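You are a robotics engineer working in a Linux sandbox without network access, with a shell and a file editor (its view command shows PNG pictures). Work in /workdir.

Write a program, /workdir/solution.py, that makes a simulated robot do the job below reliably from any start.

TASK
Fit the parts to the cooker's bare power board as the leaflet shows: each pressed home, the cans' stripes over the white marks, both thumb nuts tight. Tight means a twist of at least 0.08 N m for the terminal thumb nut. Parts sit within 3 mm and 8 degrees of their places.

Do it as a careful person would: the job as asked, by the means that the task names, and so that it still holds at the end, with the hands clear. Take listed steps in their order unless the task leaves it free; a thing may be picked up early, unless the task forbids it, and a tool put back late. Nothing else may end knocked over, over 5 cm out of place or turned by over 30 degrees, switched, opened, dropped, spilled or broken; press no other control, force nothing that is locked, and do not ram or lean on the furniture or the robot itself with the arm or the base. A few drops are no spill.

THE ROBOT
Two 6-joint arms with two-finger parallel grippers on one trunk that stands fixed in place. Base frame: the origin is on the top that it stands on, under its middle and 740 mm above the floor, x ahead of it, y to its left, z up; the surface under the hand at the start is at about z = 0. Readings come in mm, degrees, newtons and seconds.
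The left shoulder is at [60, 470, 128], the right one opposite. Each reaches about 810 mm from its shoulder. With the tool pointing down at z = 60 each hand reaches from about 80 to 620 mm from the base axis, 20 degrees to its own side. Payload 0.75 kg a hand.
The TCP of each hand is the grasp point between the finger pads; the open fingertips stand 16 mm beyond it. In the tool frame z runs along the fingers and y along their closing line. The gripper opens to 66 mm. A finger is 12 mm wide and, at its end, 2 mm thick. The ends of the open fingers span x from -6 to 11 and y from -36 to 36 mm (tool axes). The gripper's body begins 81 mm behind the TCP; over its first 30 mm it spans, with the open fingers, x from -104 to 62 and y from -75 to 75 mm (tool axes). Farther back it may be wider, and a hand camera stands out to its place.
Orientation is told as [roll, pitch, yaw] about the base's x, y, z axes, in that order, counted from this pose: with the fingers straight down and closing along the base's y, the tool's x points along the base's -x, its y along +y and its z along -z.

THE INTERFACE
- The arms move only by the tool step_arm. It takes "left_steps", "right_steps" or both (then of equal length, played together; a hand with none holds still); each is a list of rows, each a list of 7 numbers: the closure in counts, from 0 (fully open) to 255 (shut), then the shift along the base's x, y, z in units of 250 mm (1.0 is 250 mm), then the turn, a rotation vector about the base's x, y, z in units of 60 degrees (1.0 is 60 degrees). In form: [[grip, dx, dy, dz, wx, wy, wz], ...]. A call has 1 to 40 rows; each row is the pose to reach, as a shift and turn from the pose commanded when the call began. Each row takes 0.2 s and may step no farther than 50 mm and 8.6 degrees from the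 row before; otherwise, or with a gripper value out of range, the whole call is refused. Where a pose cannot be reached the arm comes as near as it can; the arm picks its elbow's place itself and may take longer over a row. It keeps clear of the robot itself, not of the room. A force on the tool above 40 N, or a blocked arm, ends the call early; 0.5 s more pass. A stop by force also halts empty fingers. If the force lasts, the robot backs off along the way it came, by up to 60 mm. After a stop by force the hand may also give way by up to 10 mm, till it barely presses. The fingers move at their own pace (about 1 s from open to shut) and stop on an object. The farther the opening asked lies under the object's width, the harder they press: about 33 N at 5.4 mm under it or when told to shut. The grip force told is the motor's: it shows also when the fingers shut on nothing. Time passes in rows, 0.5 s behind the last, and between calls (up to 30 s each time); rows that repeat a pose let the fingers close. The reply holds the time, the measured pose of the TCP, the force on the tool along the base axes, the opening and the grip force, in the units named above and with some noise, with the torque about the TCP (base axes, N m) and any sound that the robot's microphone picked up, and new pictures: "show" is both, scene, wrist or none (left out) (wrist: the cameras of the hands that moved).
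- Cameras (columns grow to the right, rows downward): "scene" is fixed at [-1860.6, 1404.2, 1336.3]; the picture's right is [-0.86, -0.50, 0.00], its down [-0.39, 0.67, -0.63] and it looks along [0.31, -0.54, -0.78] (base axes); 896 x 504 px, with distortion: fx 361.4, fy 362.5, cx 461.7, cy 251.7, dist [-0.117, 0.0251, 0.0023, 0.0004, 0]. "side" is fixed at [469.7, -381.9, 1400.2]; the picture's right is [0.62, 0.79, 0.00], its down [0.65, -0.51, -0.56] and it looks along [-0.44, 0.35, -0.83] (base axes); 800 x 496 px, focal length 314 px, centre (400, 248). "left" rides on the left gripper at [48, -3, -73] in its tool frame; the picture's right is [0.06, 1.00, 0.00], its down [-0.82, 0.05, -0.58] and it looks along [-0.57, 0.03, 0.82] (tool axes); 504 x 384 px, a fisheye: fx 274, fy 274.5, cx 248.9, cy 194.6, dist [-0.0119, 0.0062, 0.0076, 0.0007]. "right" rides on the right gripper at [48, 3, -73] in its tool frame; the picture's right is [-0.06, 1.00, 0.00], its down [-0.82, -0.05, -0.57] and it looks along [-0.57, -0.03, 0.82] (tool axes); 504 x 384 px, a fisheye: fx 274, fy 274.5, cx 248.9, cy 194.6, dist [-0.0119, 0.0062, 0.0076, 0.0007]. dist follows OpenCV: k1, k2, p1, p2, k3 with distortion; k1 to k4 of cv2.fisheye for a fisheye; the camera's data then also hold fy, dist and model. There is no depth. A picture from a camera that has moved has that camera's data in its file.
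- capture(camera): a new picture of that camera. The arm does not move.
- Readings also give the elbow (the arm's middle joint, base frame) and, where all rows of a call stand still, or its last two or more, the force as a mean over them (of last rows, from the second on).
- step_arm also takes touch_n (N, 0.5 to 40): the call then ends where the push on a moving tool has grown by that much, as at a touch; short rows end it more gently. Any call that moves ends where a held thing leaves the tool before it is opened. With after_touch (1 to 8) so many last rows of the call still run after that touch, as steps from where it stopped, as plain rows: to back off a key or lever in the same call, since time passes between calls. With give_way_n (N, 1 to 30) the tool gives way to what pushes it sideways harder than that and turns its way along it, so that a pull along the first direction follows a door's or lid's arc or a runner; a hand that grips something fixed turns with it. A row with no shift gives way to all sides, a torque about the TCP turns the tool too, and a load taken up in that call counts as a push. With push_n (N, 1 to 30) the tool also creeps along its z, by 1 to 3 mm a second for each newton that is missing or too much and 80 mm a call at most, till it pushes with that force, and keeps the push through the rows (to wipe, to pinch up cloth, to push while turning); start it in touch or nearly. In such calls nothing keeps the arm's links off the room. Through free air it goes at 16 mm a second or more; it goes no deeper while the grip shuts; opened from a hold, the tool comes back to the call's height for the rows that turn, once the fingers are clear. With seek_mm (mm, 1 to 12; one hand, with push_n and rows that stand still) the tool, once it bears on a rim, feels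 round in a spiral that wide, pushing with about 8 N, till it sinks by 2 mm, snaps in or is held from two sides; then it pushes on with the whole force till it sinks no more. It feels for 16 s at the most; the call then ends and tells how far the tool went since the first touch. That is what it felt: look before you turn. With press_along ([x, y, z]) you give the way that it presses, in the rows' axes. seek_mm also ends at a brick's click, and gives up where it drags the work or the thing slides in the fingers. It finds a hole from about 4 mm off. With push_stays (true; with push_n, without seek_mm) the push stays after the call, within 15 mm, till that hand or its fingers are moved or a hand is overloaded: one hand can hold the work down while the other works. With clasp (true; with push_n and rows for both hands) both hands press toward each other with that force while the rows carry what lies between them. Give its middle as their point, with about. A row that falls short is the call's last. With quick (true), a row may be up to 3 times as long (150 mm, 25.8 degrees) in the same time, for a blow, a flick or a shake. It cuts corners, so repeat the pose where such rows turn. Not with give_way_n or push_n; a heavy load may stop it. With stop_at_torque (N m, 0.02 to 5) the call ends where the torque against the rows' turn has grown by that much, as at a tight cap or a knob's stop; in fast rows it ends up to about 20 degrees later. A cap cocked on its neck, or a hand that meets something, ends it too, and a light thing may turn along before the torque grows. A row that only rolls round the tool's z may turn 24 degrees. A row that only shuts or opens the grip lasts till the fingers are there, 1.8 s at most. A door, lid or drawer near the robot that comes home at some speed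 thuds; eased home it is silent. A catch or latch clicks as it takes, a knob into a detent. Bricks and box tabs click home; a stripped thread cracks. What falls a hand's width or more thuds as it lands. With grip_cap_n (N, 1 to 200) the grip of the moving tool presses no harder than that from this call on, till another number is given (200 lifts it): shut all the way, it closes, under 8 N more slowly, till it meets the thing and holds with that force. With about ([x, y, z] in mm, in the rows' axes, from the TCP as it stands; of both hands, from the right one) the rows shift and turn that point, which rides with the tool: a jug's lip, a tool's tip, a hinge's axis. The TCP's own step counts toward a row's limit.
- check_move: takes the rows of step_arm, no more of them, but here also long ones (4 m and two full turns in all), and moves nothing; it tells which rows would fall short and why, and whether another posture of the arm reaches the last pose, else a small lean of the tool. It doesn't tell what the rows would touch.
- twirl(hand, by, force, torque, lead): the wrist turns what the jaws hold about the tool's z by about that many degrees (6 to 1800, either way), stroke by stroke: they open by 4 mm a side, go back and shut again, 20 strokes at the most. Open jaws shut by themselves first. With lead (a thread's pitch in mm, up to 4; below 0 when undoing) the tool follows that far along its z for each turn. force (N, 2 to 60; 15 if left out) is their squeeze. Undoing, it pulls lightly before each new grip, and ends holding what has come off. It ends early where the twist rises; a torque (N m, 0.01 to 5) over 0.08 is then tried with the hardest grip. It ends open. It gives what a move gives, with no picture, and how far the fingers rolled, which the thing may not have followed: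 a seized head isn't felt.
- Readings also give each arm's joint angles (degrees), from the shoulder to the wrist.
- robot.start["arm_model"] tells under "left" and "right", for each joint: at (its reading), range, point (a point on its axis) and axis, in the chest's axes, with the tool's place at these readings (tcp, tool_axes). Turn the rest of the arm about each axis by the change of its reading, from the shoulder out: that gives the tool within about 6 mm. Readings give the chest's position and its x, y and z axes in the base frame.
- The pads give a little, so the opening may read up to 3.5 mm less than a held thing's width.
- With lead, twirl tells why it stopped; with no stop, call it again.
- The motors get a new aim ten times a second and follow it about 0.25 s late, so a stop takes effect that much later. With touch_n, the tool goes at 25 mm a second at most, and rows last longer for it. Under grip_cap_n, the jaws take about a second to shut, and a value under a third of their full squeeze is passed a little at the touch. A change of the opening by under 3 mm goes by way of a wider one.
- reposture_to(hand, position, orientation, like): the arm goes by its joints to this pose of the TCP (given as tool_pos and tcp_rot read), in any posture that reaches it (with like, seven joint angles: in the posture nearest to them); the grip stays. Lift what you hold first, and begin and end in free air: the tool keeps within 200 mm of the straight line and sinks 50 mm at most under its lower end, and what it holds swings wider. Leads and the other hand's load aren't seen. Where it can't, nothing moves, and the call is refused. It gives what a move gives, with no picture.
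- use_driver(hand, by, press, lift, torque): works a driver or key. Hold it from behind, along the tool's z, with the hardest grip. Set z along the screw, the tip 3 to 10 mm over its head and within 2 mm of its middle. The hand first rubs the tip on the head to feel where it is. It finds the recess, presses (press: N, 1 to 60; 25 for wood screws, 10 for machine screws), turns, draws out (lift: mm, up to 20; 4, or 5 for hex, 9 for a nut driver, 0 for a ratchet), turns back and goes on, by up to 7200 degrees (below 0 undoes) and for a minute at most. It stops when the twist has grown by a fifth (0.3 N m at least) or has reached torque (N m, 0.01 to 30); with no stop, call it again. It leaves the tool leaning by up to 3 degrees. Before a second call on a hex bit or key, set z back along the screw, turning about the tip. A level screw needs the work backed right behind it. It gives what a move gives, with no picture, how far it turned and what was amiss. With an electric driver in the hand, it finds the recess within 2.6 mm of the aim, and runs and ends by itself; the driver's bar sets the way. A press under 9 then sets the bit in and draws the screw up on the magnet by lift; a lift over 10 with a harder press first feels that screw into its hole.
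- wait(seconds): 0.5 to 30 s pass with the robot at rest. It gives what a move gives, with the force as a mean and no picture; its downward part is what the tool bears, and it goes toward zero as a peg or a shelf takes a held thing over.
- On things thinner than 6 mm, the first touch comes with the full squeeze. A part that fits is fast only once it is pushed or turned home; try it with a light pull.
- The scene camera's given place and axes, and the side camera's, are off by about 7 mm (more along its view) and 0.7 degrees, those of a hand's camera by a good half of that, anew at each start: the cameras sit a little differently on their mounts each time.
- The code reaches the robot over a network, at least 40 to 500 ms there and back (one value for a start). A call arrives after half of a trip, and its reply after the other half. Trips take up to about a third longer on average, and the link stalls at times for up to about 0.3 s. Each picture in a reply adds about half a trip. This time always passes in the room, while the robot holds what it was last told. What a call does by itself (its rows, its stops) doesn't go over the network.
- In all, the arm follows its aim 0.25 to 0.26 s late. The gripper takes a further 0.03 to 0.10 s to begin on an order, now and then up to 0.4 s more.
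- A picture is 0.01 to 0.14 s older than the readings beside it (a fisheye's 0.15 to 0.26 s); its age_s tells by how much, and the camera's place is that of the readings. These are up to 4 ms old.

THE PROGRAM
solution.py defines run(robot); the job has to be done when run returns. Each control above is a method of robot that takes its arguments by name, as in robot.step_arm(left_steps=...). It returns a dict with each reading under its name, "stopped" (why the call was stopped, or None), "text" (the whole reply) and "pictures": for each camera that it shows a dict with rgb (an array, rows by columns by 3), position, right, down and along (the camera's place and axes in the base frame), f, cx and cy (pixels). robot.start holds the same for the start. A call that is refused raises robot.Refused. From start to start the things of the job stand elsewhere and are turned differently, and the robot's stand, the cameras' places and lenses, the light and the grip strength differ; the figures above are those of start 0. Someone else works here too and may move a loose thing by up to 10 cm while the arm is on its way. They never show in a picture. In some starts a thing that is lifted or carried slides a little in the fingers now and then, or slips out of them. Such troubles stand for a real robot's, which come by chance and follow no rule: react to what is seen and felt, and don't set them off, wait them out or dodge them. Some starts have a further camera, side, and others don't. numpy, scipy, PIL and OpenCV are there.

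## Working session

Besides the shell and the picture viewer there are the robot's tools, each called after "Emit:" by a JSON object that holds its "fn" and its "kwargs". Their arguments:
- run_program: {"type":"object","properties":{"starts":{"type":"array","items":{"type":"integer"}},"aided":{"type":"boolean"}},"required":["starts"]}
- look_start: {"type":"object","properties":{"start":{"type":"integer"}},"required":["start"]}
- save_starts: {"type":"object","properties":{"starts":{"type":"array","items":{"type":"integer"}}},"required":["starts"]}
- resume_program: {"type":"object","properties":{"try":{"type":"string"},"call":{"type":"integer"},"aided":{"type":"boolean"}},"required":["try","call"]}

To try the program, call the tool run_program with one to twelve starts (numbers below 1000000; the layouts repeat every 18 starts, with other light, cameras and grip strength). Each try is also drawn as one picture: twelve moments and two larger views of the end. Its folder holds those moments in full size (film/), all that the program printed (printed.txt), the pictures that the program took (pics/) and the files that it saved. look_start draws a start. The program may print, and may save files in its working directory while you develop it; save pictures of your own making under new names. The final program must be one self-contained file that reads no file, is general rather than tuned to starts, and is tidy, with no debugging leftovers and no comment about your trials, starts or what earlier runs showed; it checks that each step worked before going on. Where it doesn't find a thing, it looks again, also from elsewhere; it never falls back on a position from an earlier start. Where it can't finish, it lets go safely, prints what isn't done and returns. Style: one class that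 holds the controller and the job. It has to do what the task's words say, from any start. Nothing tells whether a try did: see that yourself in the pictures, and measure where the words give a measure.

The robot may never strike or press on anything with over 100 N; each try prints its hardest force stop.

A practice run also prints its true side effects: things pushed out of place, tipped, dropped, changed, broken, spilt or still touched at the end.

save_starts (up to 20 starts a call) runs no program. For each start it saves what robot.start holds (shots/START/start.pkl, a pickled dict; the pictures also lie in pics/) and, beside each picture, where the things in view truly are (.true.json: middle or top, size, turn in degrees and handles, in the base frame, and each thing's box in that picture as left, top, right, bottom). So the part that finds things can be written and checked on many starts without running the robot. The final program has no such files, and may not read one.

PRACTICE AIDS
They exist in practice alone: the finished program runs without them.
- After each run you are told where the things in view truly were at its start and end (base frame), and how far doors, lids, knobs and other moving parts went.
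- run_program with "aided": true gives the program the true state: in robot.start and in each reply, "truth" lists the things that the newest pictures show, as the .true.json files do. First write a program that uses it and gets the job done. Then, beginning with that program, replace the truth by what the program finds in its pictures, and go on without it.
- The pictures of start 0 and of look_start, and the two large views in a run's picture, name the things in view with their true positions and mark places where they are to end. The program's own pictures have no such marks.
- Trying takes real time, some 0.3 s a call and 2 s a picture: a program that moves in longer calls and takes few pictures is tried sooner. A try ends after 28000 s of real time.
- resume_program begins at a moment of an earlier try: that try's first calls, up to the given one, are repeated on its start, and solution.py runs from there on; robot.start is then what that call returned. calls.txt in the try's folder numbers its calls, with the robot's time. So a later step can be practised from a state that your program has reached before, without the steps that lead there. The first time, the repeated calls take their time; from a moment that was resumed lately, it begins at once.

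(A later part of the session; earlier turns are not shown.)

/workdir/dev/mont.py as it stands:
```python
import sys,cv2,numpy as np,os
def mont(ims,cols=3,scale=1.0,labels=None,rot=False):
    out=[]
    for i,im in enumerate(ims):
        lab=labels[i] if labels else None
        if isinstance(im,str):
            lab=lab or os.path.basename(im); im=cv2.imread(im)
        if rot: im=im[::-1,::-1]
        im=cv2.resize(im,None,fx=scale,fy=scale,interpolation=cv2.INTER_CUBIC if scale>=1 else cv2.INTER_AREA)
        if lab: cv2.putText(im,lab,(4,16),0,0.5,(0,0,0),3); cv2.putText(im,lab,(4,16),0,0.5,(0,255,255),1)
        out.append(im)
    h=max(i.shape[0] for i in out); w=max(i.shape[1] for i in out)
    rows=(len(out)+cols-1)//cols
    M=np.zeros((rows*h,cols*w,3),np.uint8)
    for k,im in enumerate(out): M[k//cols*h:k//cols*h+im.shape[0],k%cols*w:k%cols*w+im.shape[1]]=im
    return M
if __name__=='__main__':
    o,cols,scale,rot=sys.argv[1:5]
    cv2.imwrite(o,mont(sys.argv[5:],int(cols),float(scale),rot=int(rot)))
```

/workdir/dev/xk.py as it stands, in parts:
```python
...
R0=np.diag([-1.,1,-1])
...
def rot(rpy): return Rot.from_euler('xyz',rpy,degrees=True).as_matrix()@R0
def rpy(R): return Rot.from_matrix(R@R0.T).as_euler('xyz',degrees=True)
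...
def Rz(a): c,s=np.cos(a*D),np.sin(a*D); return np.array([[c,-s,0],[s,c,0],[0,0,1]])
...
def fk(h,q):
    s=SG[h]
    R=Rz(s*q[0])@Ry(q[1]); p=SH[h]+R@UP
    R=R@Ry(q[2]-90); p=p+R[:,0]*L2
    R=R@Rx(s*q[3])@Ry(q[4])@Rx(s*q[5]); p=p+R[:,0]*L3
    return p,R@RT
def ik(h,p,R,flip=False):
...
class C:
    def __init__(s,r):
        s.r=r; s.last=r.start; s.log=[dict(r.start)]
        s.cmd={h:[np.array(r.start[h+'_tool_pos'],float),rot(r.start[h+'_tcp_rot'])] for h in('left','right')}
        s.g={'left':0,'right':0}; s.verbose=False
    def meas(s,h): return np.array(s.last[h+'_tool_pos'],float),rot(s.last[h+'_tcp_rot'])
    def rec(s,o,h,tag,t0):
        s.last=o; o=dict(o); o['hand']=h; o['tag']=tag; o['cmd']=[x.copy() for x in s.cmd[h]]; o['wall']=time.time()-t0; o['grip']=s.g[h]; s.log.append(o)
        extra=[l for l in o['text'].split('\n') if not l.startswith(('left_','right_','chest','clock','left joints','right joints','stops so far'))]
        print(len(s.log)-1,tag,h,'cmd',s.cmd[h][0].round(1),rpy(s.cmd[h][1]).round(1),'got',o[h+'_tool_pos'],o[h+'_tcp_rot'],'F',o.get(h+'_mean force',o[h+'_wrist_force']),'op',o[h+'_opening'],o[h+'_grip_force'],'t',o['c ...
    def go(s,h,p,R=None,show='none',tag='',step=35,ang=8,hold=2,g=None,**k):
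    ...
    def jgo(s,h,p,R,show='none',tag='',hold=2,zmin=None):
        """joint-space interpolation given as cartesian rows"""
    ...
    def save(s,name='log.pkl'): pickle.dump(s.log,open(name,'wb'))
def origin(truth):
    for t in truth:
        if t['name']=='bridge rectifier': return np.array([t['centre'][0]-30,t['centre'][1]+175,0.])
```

View /tmp/a.png

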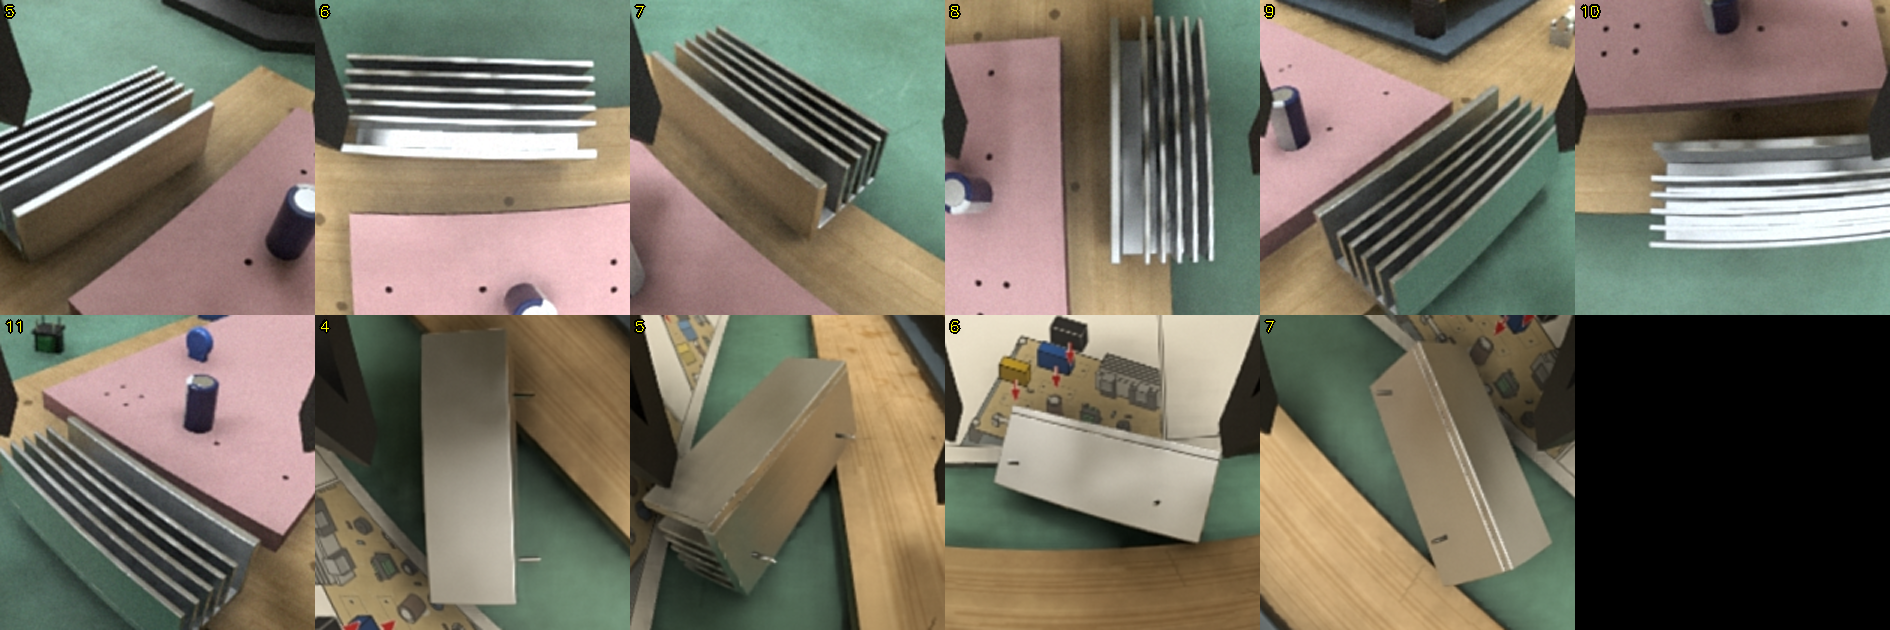

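View /tmp/b.png

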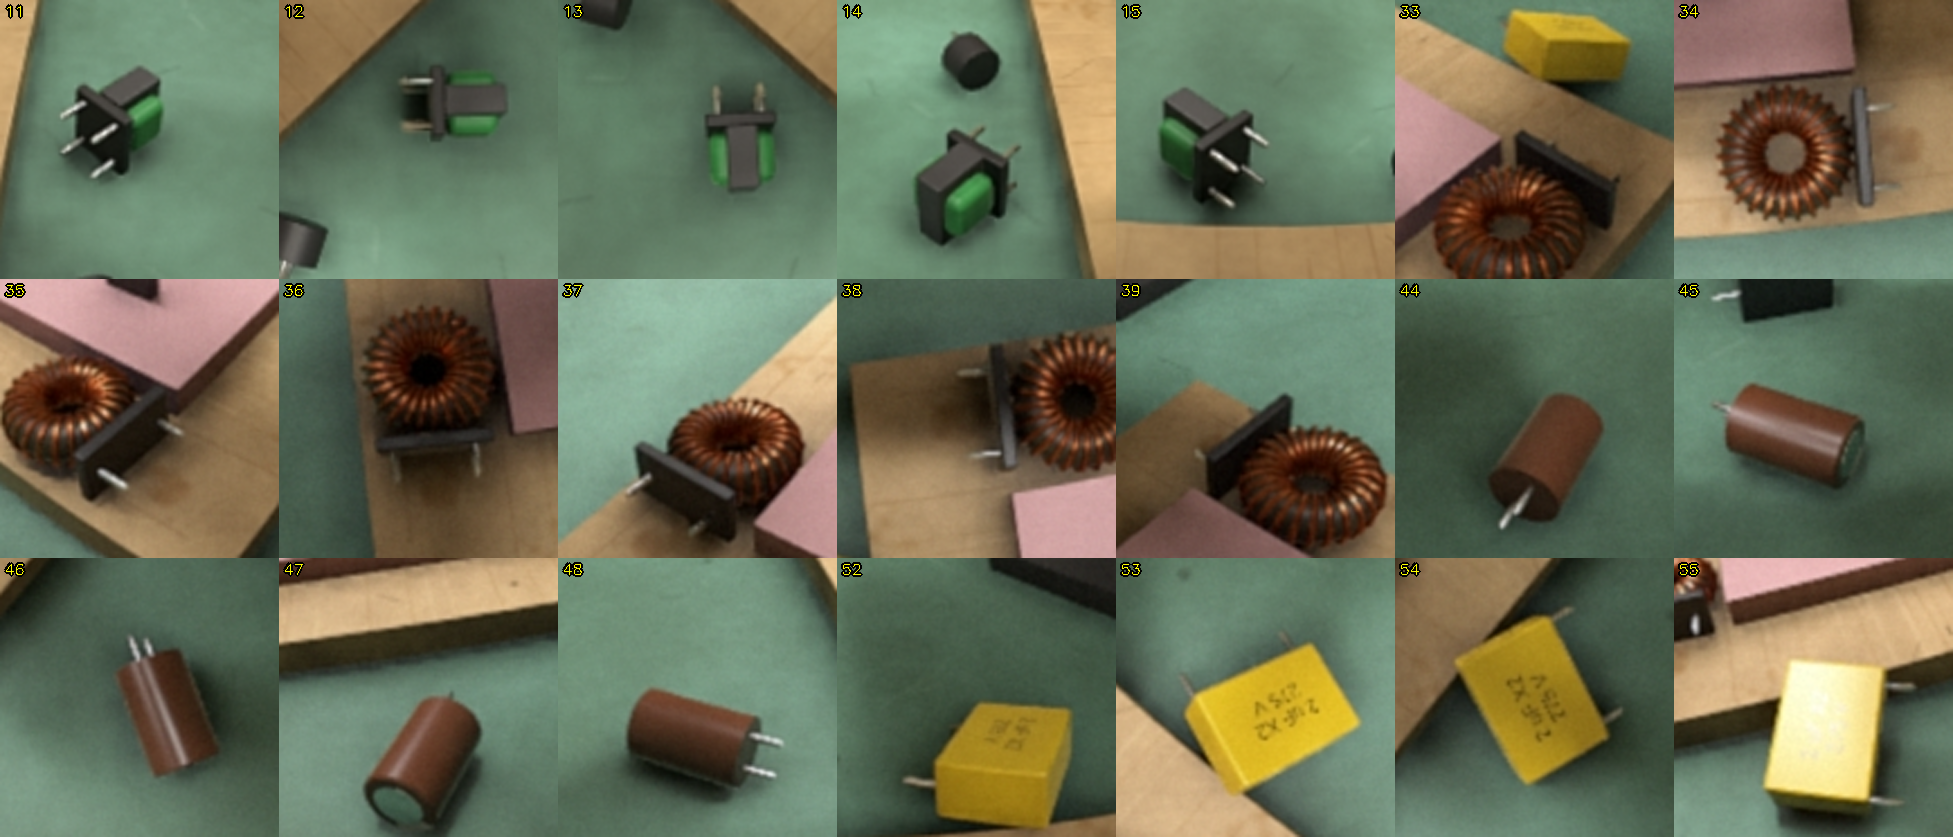

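View /tmp/c.png

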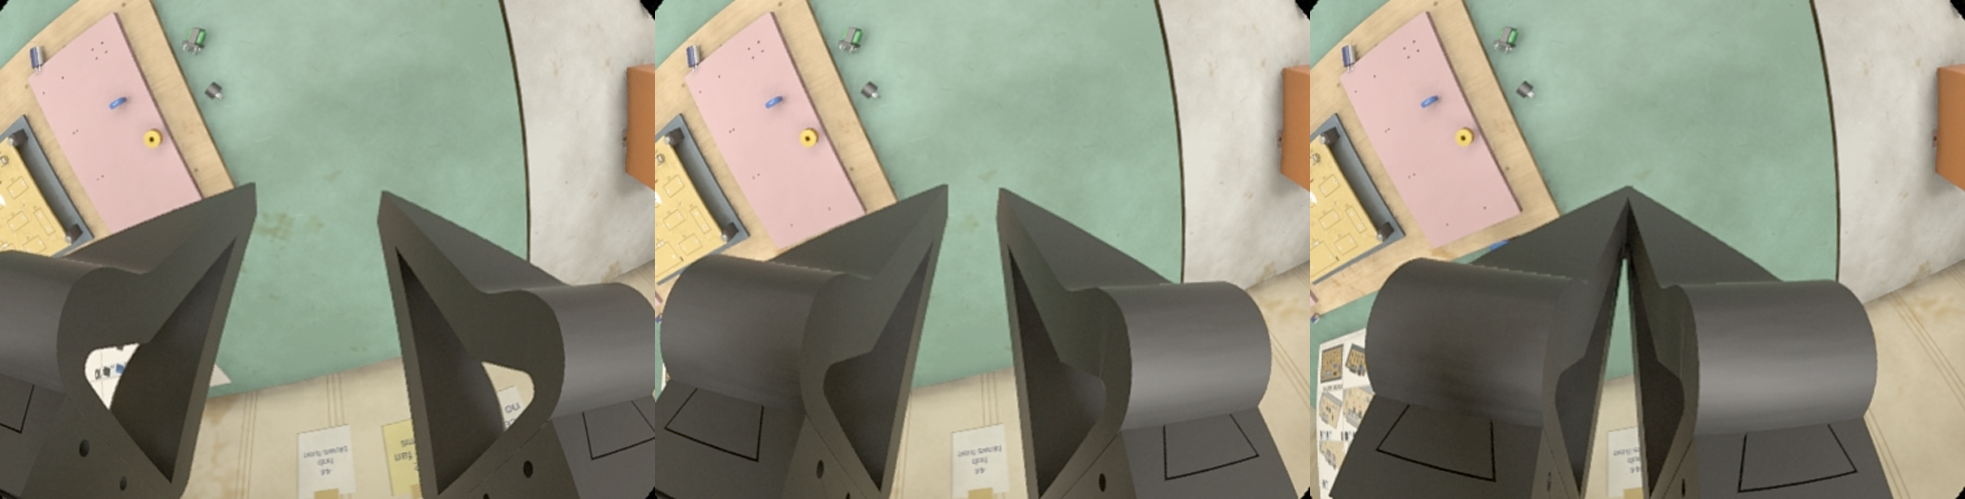

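```bash
cd /workdir; sed -i "s/^        print(len(s.log)-1,tag/        print(file=s.f,*(len(s.log)-1,tag/; s/'wall %.1f'%o\['wall'\],extra)/'wall %.1f'%o['wall'],extra)); s.f.flush()/; s/s.verbose=False/s.f=open('log.txt','w')/" dev/xk.py; cat > solution.py <<'EOF'
import sys; sys.path.insert(0,'/workdir/dev')
from xk import *
def run(robot):
    c=C(robot); h='right'
    c.jgo('left',[300,380,250],Rz(-20)@R0)
    c.jgo(h,[280,-60,200],Rz(90)@R0)
    c.jgo(h,[280,-60,150],Rz(90)@R0)
    q0=ik(h,*c.cmd[h])
    for i in range(12): c.jgo(h,*fk(h,q0),hold=0,tag='hold')
    sg=np.array([1,1,-1,1,1,1.])
    for a in list(np.arange(1,13)*.3)+list(3.6-np.arange(1,25)*.3)+list(-3.6+np.arange(1,19)*.3)+[1.8]*8+list(1.8-np.arange(1,31)*.1)+[-1.2]*5+[3]*8+[0]*8:
        c.jgo(h,*fk(h,q0+sg*a),hold=0,tag='st')
    c.save()
EOF
```

```text
(no output)
```

Emit:
{"fn": "run_program", "kwargs": {"starts": [4,12]}}

```text
start 4: the program ran to its end; ended at 110 s after 128 calls; force stops 0; side effects: none; picture: runs/005_start4/film.png
truly, at the start (base frame, mm): power transistor middle [128.0, -200.0, 29.0], turned -90.0 degrees; bridge rectifier middle [238.0, -140.0, 29.0], turned -90.0 degrees; finned heat sink middle [37.0, 157.0, 15.0], turned -99.0 degrees; black box capacitor middle [375.0, -85.0, 18.0], turned -45.0 degrees; blue box capacitor middle [349.0, 87.0, 19.0], turned 144.0 degrees; ring choke middle [275.0, -292.0, 7.0], turned -180.0 degrees; yellow box capacitor middle [77.0, -258.0, 19.0], turned -136.0 degrees; disc varistor middle [183.0, 275.0, 27.0], turned -90.0 degrees; brown can capacitor middle [379.0, -50.0, 8.0], turned 145.0 degrees; small transformer middle [381.0, 109.0, 8.0], turned 77.0 degrees; blue can capacitor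 middle [249.0, 418.0, 6.0], turned -79.0 degrees; blue can capacitor middle [362.0, 1.0, 6.0], turned 91.0 degrees; round buzzer middle [152.0, 171.0, 19.0], turned -178.0 degrees; spring clip middle [94.0, -35.0, 26.0], turned -90.0 degrees; terminal thumb nut middle [288.0, 205.0, 27.0], turned 83.0 degrees; terminal thumb nut middle [300.0, -169.0, 27.0], turned 54.0 degrees
truly, at the end (base frame, mm): power transistor middle [128.0, -200.0, 29.0], turned -90.0 degrees; bridge rectifier middle [238.0, -140.0, 29.0], turned -90.0 degrees; finned heat sink middle [37.0, 157.0, 15.0], turned -99.0 degrees; black box capacitor middle [375.0, -85.0, 18.0], turned -45.0 degrees; blue box capacitor middle [349.0, 87.0, 19.0], turned 144.0 degrees; ring choke middle [275.0, -292.0, 7.0], turned -180.0 degrees; disc varistor middle [183.0, 275.0, 27.0], turned -90.0 degrees; brown can capacitor middle [379.0, -50.0, 8.0], turned 145.0 degrees; small transformer middle [381.0, 109.0, 8.0], turned 77.0 degrees; blue can capacitor middle [249.0, 418.0, 6.0], turned -79.0 degrees; blue can capacitor middle [362.0, 1.0, 6.0], turned 91.0 degrees; round buzzer middle [152.0, 171.0, 19.0], turned -178.0 degrees; spring clip middle [94.0, 15.0, 26.0], turned -90.0 degrees; spring clip middle [94.0, -35.0, 26.0], turned -90.0 degrees; terminal thumb nut middle [288.0, 205.0, 27.0], turned 83.0 degrees; terminal thumb nut middle [300.0, -169.0, 27.0], turned 54.0 degrees

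start 12: the program ran to its end; ended at 104 s after 128 calls; force stops 0; side effects: none; picture: runs/005_start12/film.png
truly, at the start (base frame, mm): power transistor middle [128.0, -250.0, 29.0], turned -90.0 degrees; bridge rectifier middle [238.0, -190.0, 29.0], turned -90.0 degrees; finned heat sink middle [372.0, 140.0, 13.0], turned 102.0 degrees; black box capacitor middle [306.0, -330.0, 13.0], turned -3.0 degrees; blue box capacitor middle [47.0, 267.0, 7.0], turned -88.0 degrees; ring choke middle [321.0, -37.0, 19.0], turned -177.0 degrees; yellow box capacitor middle [3.0, -189.0, 7.0], turned 84.0 degrees; brown can capacitor middle [94.0, -331.0, 8.0], turned -78.0 degrees; blue can capacitor middle [229.0, 295.0, 6.0], turned -69.0 degrees; blue can capacitor middle [56.0, -272.0, 6.0], turned -172.0 degrees; spring clip middle [94.0, -35.0, 26.0], turned -90.0 degrees; spring clip middle [94.0, -85.0, 26.0], turned -90.0 degrees; terminal thumb nut middle [210.0, 194.0, 27.0], turned 112.0 degrees; terminal thumb nut middle [194.0, -206.0, 27.0], turned 123.0 degrees; ceramic fuse middle [93.0, 35.0, 25.0], turned -90.0 degrees
truly, at the end (base frame, mm): power transistor middle [128.0, -250.0, 29.0], turned -90.0 degrees; bridge rectifier middle [238.0, -190.0, 29.0], turned -90.0 degrees; finned heat sink middle [372.0, 140.0, 13.0], turned 102.0 degrees; black box capacitor middle [306.0, -330.0, 13.0], turned -3.0 degrees; blue box capacitor middle [47.0, 267.0, 7.0], turned -88.0 degrees; ring choke middle [321.0, -37.0, 19.0], turned -177.0 degrees; yellow box capacitor middle [3.0, -189.0, 7.0], turned 84.0 degrees; disc varistor middle [183.0, 225.0, 27.0], turned -90.0 degrees; brown can capacitor middle [94.0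, -331.0, 8.0], turned -78.0 degrees; small transformer middle [53.0, 116.0, 12.0], turned -68.0 degrees; blue can capacitor middle [229.0, 295.0, 6.0], turned -69.0 degrees; blue can capacitor middle [56.0, -272.0, 6.0], turned -172.0 degrees; spring clip middle [94.0, -35.0, 26.0], turned -90.0 degrees; spring clip middle [94.0, -85.0, 26.0], turned -90.0 degrees; terminal thumb nut middle [210.0, 194.0, 27.0], turned 112.0 degrees; terminal thumb nut middle [194.0, -206.0, 27.0], turned 123.0 degrees
```

```bash
cd /workdir/dev; cat > plot.py <<'EOF'
import numpy as np,cv2
COL=[(200,0,0),(0,0,220),(0,150,0),(0,140,220),(180,0,180),(120,120,0),(0,0,0)]
def plot(series,w=900,h=260,title='',line=True):
    im=np.full((h,w,3),255,np.uint8); S=[(np.arange(len(s)),np.array(s,float)) if not isinstance(s,tuple) else (np.array(s[0],float),np.array(s[1],float)) for s in series]
    x0=min(s[0].min() for s in S);x1=max(s[0].max() for s in S);y0=min(s[1].min() for s in S);y1=max(s[1].max() for s in S)+1e-9
    f=lambda x,y:(int(45+(x-x0)/(x1-x0+1e-9)*(w-55)),int(h-18-(y-y0)/(y1-y0)*(h-30)))
    def ticks(a,b):
        st=10**np.floor(np.log10((b-a+1e-9)/4)); st*=1 if (b-a)/st<10 else 2 if (b-a)/st<20 else 5
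        return np.arange(np.ceil(a/st)*st,b,st)
    for y in ticks(y0,y1): cv2.line(im,f(x0,y),f(x1,y),(220,220,220)); cv2.putText(im,'%g'%round(y,4),(2,f(x0,y)[1]+4),0,.38,(0,0,0))
    for x in ticks(x0,x1): cv2.line(im,f(x,y0),f(x,y1),(220,220,220)); cv2.putText(im,'%g'%round(x,4),(f(x,y0)[0]-8,h-4),0,.38,(0,0,0))
    for k,(x,y) in enumerate(S):
        P=[f(a,b) for a,b in zip(x,y)]
        if line: cv2.polylines(im,[np.array(P)],False,COL[k%7],1,cv2.LINE_AA)
        for p in P: cv2.circle(im,p,2 if not line else 1,COL[k%7],-1)
    cv2.putText(im,title,(55,14),0,.5,(0,0,0)); return im
EOF
python3 - <<'EOF'
from xv import *
from plot import plot
from mont import mont
ims=[]
LL=[pickle.load(open(f'/workdir/runs/005_start{s}/log.pkl','rb')) for s in(4,12)]
LL=[[o for o in L if o.get('tag') in('hold','st')] for L in LL]
for j in range(6):
    c=np.array([ik('right',*o['cmd']) for o in LL[0]]); Q=[np.array([ik('right',np.array(o['right_tool_pos']),rot(o['right_tcp_rot'])) for o in L]) for L in LL]
    ims.append(plot([c[:,j]-c[0,j]]+[q[:,j]-c[0,j] for q in Q],title=str(j),h=330))
cv2.imwrite('/tmp/a.png',mont(ims,2)); print(np.diff([o['clock'] for o in LL[0]])[:10],np.diff([o['clock'] for o in LL[1]])[:10],np.mean([o['wall'] for o in LL[0]]))
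EOF
```

```text
[0.9 0.8 0.8 0.8 0.8 0.8 0.8 0.8 0.8 0.8] [0.8 0.8 0.8 0.7 0.8 0.8 0.7 0.8 0.8 0.8] 0.7369214305877686
```

View /tmp/a.png

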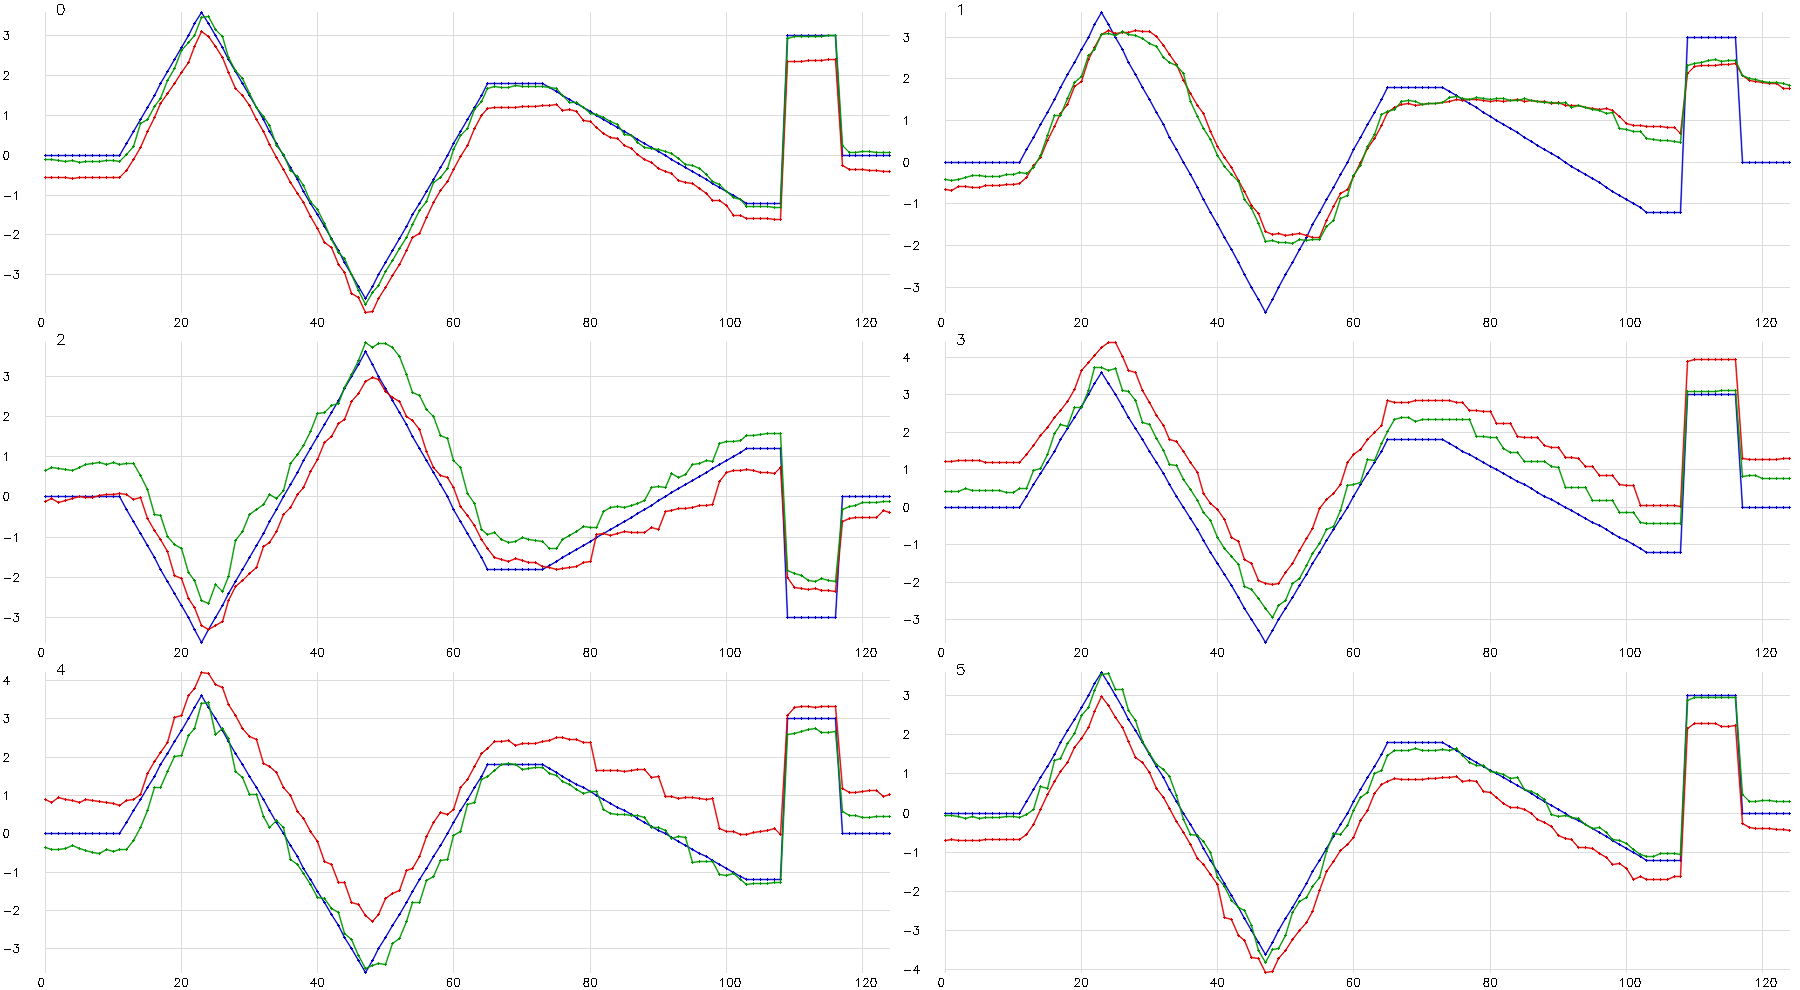

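```bash
cd /workdir; cat > solution.py <<'EOF'
import sys; sys.path.insert(0,'/workdir/dev')
from xk import *
def run(robot):
    c=C(robot); h='right'; O=origin(robot.start['truth']); rng=np.random.default_rng(0)
    c.jgo('left',[300,380,250],Rz(-20)@R0)
    P=np.array([260,-60,150.]); R=Rz(60)@R0
    t0=time.time(); o=robot.reposture_to(hand=h,position=[260,-60,200],orientation=[0,0,60]); c.cmd[h]=[P+[0,0,50],R]; c.rec(o,h,'rep',t0)
    c.go(h,P,R,hold=0,tag='x')
    q0=ik(h,P,R)
    if O[0]==308:
        for j,st,n in ((0,.025,24),(2,.05,36),(3,.08,20),(4,.08,20),(5,.1,16)):
            for i in range(n):
                q0[j]+=st; c.go(h,*fk(h,q0),hold=0,tag='x')
    elif O[0]==258:
        for i in range(16):
            c.go(h,P+[0,0,40],R,hold=0,tag='u'); c.go(h,P+[.1*i,0,0],R,hold=0,step=10 if i<8 else 4,tag='x')
        for i in range(16):
            c.go(h,P+[*rng.uniform(-20,20,2),40],R,hold=0,tag='u'); c.go(h,P,R,hold=1,step=10,tag='x')
    else:
        for j,st,n in ((0,.025,24),(2,.05,36),(3,.08,20),(4,.08,20),(5,.1,16)):
            for i in range(n):
                p0,Rc=c.cmd[h]; q0[j]+=st; Q=[fk(h,q0+[0,0,0,0,0,4]),fk(h,q0)]
                rows=[[float(x) for x in [0,*((a-p0)/250),*(Rot.from_matrix(b@Rc.T).as_rotvec(degrees=True)/60)]] for a,b in Q]
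                t0=time.time(); o=robot.step_arm(right_steps=rows); c.cmd[h]=list(Q[-1]); c.rec(o,h,'x',t0)
    c.save()
EOF
```

```text
(no output)
```

Emit:
{"fn": "run_program", "kwargs": {"starts": [4,9,0], "aided": true}}

```text
start 4: the program ran to its end; ended at 124 s after 119 calls; force stops 0; side effects: none; picture: runs/006_start4/film.png
truly, at the start (base frame, mm): power transistor middle [128.0, -200.0, 29.0], turned -90.0 degrees; bridge rectifier middle [238.0, -140.0, 29.0], turned -90.0 degrees; finned heat sink middle [37.0, 157.0, 15.0], turned -99.0 degrees; black box capacitor middle [375.0, -85.0, 18.0], turned -45.0 degrees; blue box capacitor middle [349.0, 87.0, 19.0], turned 144.0 degrees; ring choke middle [275.0, -292.0, 7.0], turned -180.0 degrees; yellow box capacitor middle [77.0, -258.0, 19.0], turned -136.0 degrees; disc varistor middle [183.0, 275.0, 27.0], turned -90.0 degrees; brown can capacitor middle [379.0, -50.0, 8.0], turned 145.0 degrees; small transformer middle [381.0, 109.0, 8.0], turned 77.0 degrees; blue can capacitor middle [249.0, 418.0, 6.0], turned -79.0 degrees; blue can capacitor middle [362.0, 1.0, 6.0], turned 91.0 degrees; round buzzer middle [152.0, 171.0, 19.0], turned -178.0 degrees; spring clip middle [94.0, -35.0, 26.0], turned -90.0 degrees; terminal thumb nut middle [288.0, 205.0, 27.0], turned 83.0 degrees; terminal thumb nut middle [300.0, -169.0, 27.0], turned 54.0 degrees
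truly, at the end (base frame, mm): power transistor middle [128.0, -200.0, 29.0], turned -90.0 degrees; bridge rectifier middle [238.0, -140.0, 29.0], turned -90.0 degrees; finned heat sink middle [37.0, 157.0, 15.0], turned -99.0 degrees; black box capacitor middle [375.0, -85.0, 18.0], turned -45.0 degrees; blue box capacitor middle [349.0, 87.0, 19.0], turned 144.0 degrees; ring choke middle [275.0, -292.0, 7.0], turned -180.0 degrees; disc varistor middle [183.0, 275.0, 27.0], turned -90.0 degrees; brown can capacitor middle [379.0, -50.0, 8.0], turned 145.0 degrees; small transformer middle [381.0, 109.0, 8.0], turned 77.0 degrees; blue can capacitor middle [249.0, 418.0, 6.0], turned -79.0 degrees; blue can capacitor middle [362.0, 1.0, 6.0], turned 91.0 degrees; round buzzer middle [152.0, 171.0, 19.0], turned -178.0 degrees; spring clip middle [94.0, 15.0, 26.0], turned -90.0 degrees; spring clip middle [94.0, -35.0, 26.0], turned -90.0 degrees; terminal thumb nut middle [288.0, 205.0, 27.0], turned 83.0 degrees; terminal thumb nut middle [300.0, -169.0, 27.0], turned 54.0 degrees

start 9: the program ran to its end; ended at 116 s after 119 calls; force stops 0; side effects: none; picture: runs/006_start9/film.png
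truly, at the start (base frame, mm): power transistor middle [228.0, -250.0, 29.0], turned -90.0 degrees; bridge rectifier middle [338.0, -190.0, 29.0], turned -90.0 degrees; finned heat sink middle [471.0, 213.0, 13.0], turned -87.0 degrees; black box capacitor middle [485.0, -15.0, 9.0], turned -137.0 degrees; blue box capacitor middle [134.0, 174.0, 7.0], turned 16.0 degrees; ring choke middle [283.0, -366.0, 7.0], turned 45.0 degrees; yellow box capacitor middle [459.0, -296.0, 14.0], turned -134.0 degrees; disc varistor middle [283.0, 225.0, 27.0], turned -90.0 degrees; brown can capacitor middle [465.0, -161.0, 8.0], turned 85.0 degrees; small transformer middle [183.0, 246.0, 24.0], turned -14.0 degrees; blue can capacitor middle [205.0, 122.0, 20.0], turned -5.0 degrees; blue can capacitor middle [200.0, 83.0, 18.0], turned 0.0 degrees; round buzzer middle [282.0, 272.0, 21.0], turned 171.0 degrees; spring clip middle [194.0, -35.0, 26.0], turned -90.0 degrees; spring clip middle [194.0, -85.0, 26.0], turned -90.0 degrees; terminal thumb nut middle [245.0, 221.0, 27.0], turned 7.0 degrees
truly, at the end (base frame, mm): power transistor middle [228.0, -250.0, 29.0], turned -90.0 degrees; bridge rectifier middle [338.0, -190.0, 29.0], turned -90.0 degrees; finned heat sink middle [471.0, 213.0, 13.0], turned -87.0 degrees; black box capacitor middle [485.0, -15.0, 9.0], turned -137.0 degrees; blue box capacitor middle [134.0, 174.0, 7.0], turned 16.0 degrees; ring choke middle [283.0, -366.0, 7.0], turned 45.0 degrees; yellow box capacitor middle [459.0, -296.0, 14.0], turned -134.0 degrees; disc varistor middle [283.0, 225.0, 27.0], turned -90.0 degrees; brown can capacitor middle [465.0, -161.0, 8.0], turned 85.0 degrees; small transformer middle [183.0, 246.0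, 24.0], turned -14.0 degrees; blue can capacitor middle [205.0, 122.0, 20.0], turned -5.0 degrees; blue can capacitor middle [200.0, 83.0, 18.0], turned 0.0 degrees; round buzzer middle [282.0, 272.0, 21.0], turned 171.0 degrees; spring clip middle [194.0, -35.0, 26.0], turned -90.0 degrees; spring clip middle [194.0, -85.0, 26.0], turned -90.0 degrees; terminal thumb nut middle [245.0, 221.0, 27.0], turned 7.0 degrees

start 0: the program ran to its end; ended at 108 s after 67 calls; force stops 0; side effects: none; picture: runs/006_start0/film.png
truly, at the start (base frame, mm): power transistor middle [178.0, -250.0, 29.0], turned -90.0 degrees; bridge rectifier middle [288.0, -190.0, 29.0], turned -90.0 degrees; finned heat sink middle [161.0, 297.0, 20.0], turned -141.0 degrees; black box capacitor middle [373.0, -355.0, 9.0], turned -104.0 degrees; blue box capacitor middle [120.0, 218.0, 19.0], turned -24.0 degrees; ring choke middle [282.0, -327.0, 13.0], turned 90.0 degrees; yellow box capacitor middle [130.0, -331.0, 13.0], turned 115.0 degrees; disc varistor middle [233.0, 225.0, 27.0], turned -90.0 degrees; brown can capacitor middle [444.0, 7.0, 8.0], turned 1.0 degrees; blue can capacitor middle [216.0, -149.0, 18.0], turned 112.0 degrees; blue can capacitor middle [230.0, -338.0, 6.0], turned -101.0 degrees; round buzzer middle [437.0, -121.0, 7.0], turned -75.0 degrees; spring clip middle [144.0, -35.0, 26.0], turned -90.0 degrees; spring clip middle [144.0, -85.0, 26.0], turned -90.0 degrees; terminal thumb nut middle [225.0, 191.0, 27.0], turned -56.0 degrees; terminal thumb nut middle [355.0, -175.0, 27.0], turned -96.0 degrees
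truly, at the end (base frame, mm): bridge rectifier middle [288.0, -190.0, 29.0], turned -90.0 degrees; finned heat sink middle [161.0, 297.0, 20.0], turned -141.0 degrees; black box capacitor middle [373.0, -355.0, 9.0], turned -104.0 degrees; blue box capacitor middle [120.0, 218.0, 19.0], turned -24.0 degrees; ring choke middle [282.0, -327.0, 13.0], turned 90.0 degrees; disc varistor middle [233.0, 225.0, 27.0], turned -90.0 degrees; brown can capacitor middle [444.0, 7.0, 8.0], turned 1.0 degrees; small transformer middle [104.0, 85.0, 12.0], turned -95.0 degrees; blue can capacitor middle [216.0, -149.0, 18.0], turned 112.0 degrees; round buzzer middle [437.0, -121.0, 7.0], turned -75.0 degrees; spring clip middle [144.0, -35.0, 26.0], turned -90.0 degrees; spring clip middle [144.0, -85.0, 26.0], turned -90.0 degrees; terminal thumb nut middle [225.0, 191.0, 27.0], turned -56.0 degrees; terminal thumb nut middle [355.0, -175.0, 27.0], turned -96.0 degrees; ceramic fuse middle [143.0, 35.0, 25.0], turned -90.0 degrees; circuit board holder middle [263.0, -15.0, 38.0], turned -90.0 degrees
```

```bash
cd /workdir/dev; head -3 ../runs/006_start9/log.txt; python3 - <<'EOF'
from xv import *
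from plot import plot
from mont import mont
ims=[]
LL=[pickle.load(open(f'/workdir/runs/006_start{s}/log.pkl','rb')) for s in(9,4,0)]
LL=[[o for o in L if o.get('tag')=='x'] for L in LL]
for j in range(6):
    c=np.array([ik('right',*o['cmd']) for o in LL[0]]); Q=[np.array([ik('right',np.array(o['right_tool_pos']),rot(o['right_tcp_rot'])) for o in L]) for L in LL[:2]]
    ims.append(plot([c[:,j]-c[0,j]]+[q[:,j]-c[0,j] for q in Q],title=str(j),h=250))
e=np.array([np.r_[o['right_tool_pos']-o['cmd'][0],o['right_tcp_rot']-rpy(o['cmd'][1])] for o in LL[2]])
ims+=[plot(list(e.T[:3]),h=250,title='rep pos'),plot(list(e.T[3:]),h=250,title='rep rot')]
cv2.imwrite('/tmp/a.png',mont(ims,2))
EOF
```

```text
1  left cmd [300. 380. 250.] [  0.   0. -20.] got [301.5, 378.9, 252.5] [-1.0, 1.3, -20.1] F [8.83, -4.23, 5.12] op 66.1 0.0 t 2.9 wall 2.7 []
2 rep right cmd [260. -60. 200.] [ 0.  0. 60.] got [259.4, -63.8, 193.7] [-0.2, 1.3, 59.4] F [-6.9, -14.8, -5.4] op 66.1 0.1 t 4.5 wall 1.2 []
3 x right cmd [260. -60. 150.] [ 0.  0. 60.] got [260.4, -61.3, 150.2] [-0.2, 0.6, 59.7] F [1.2, 2.1, 6.5] op 66.1 0.0 t 5.6 wall 0.8 []
```

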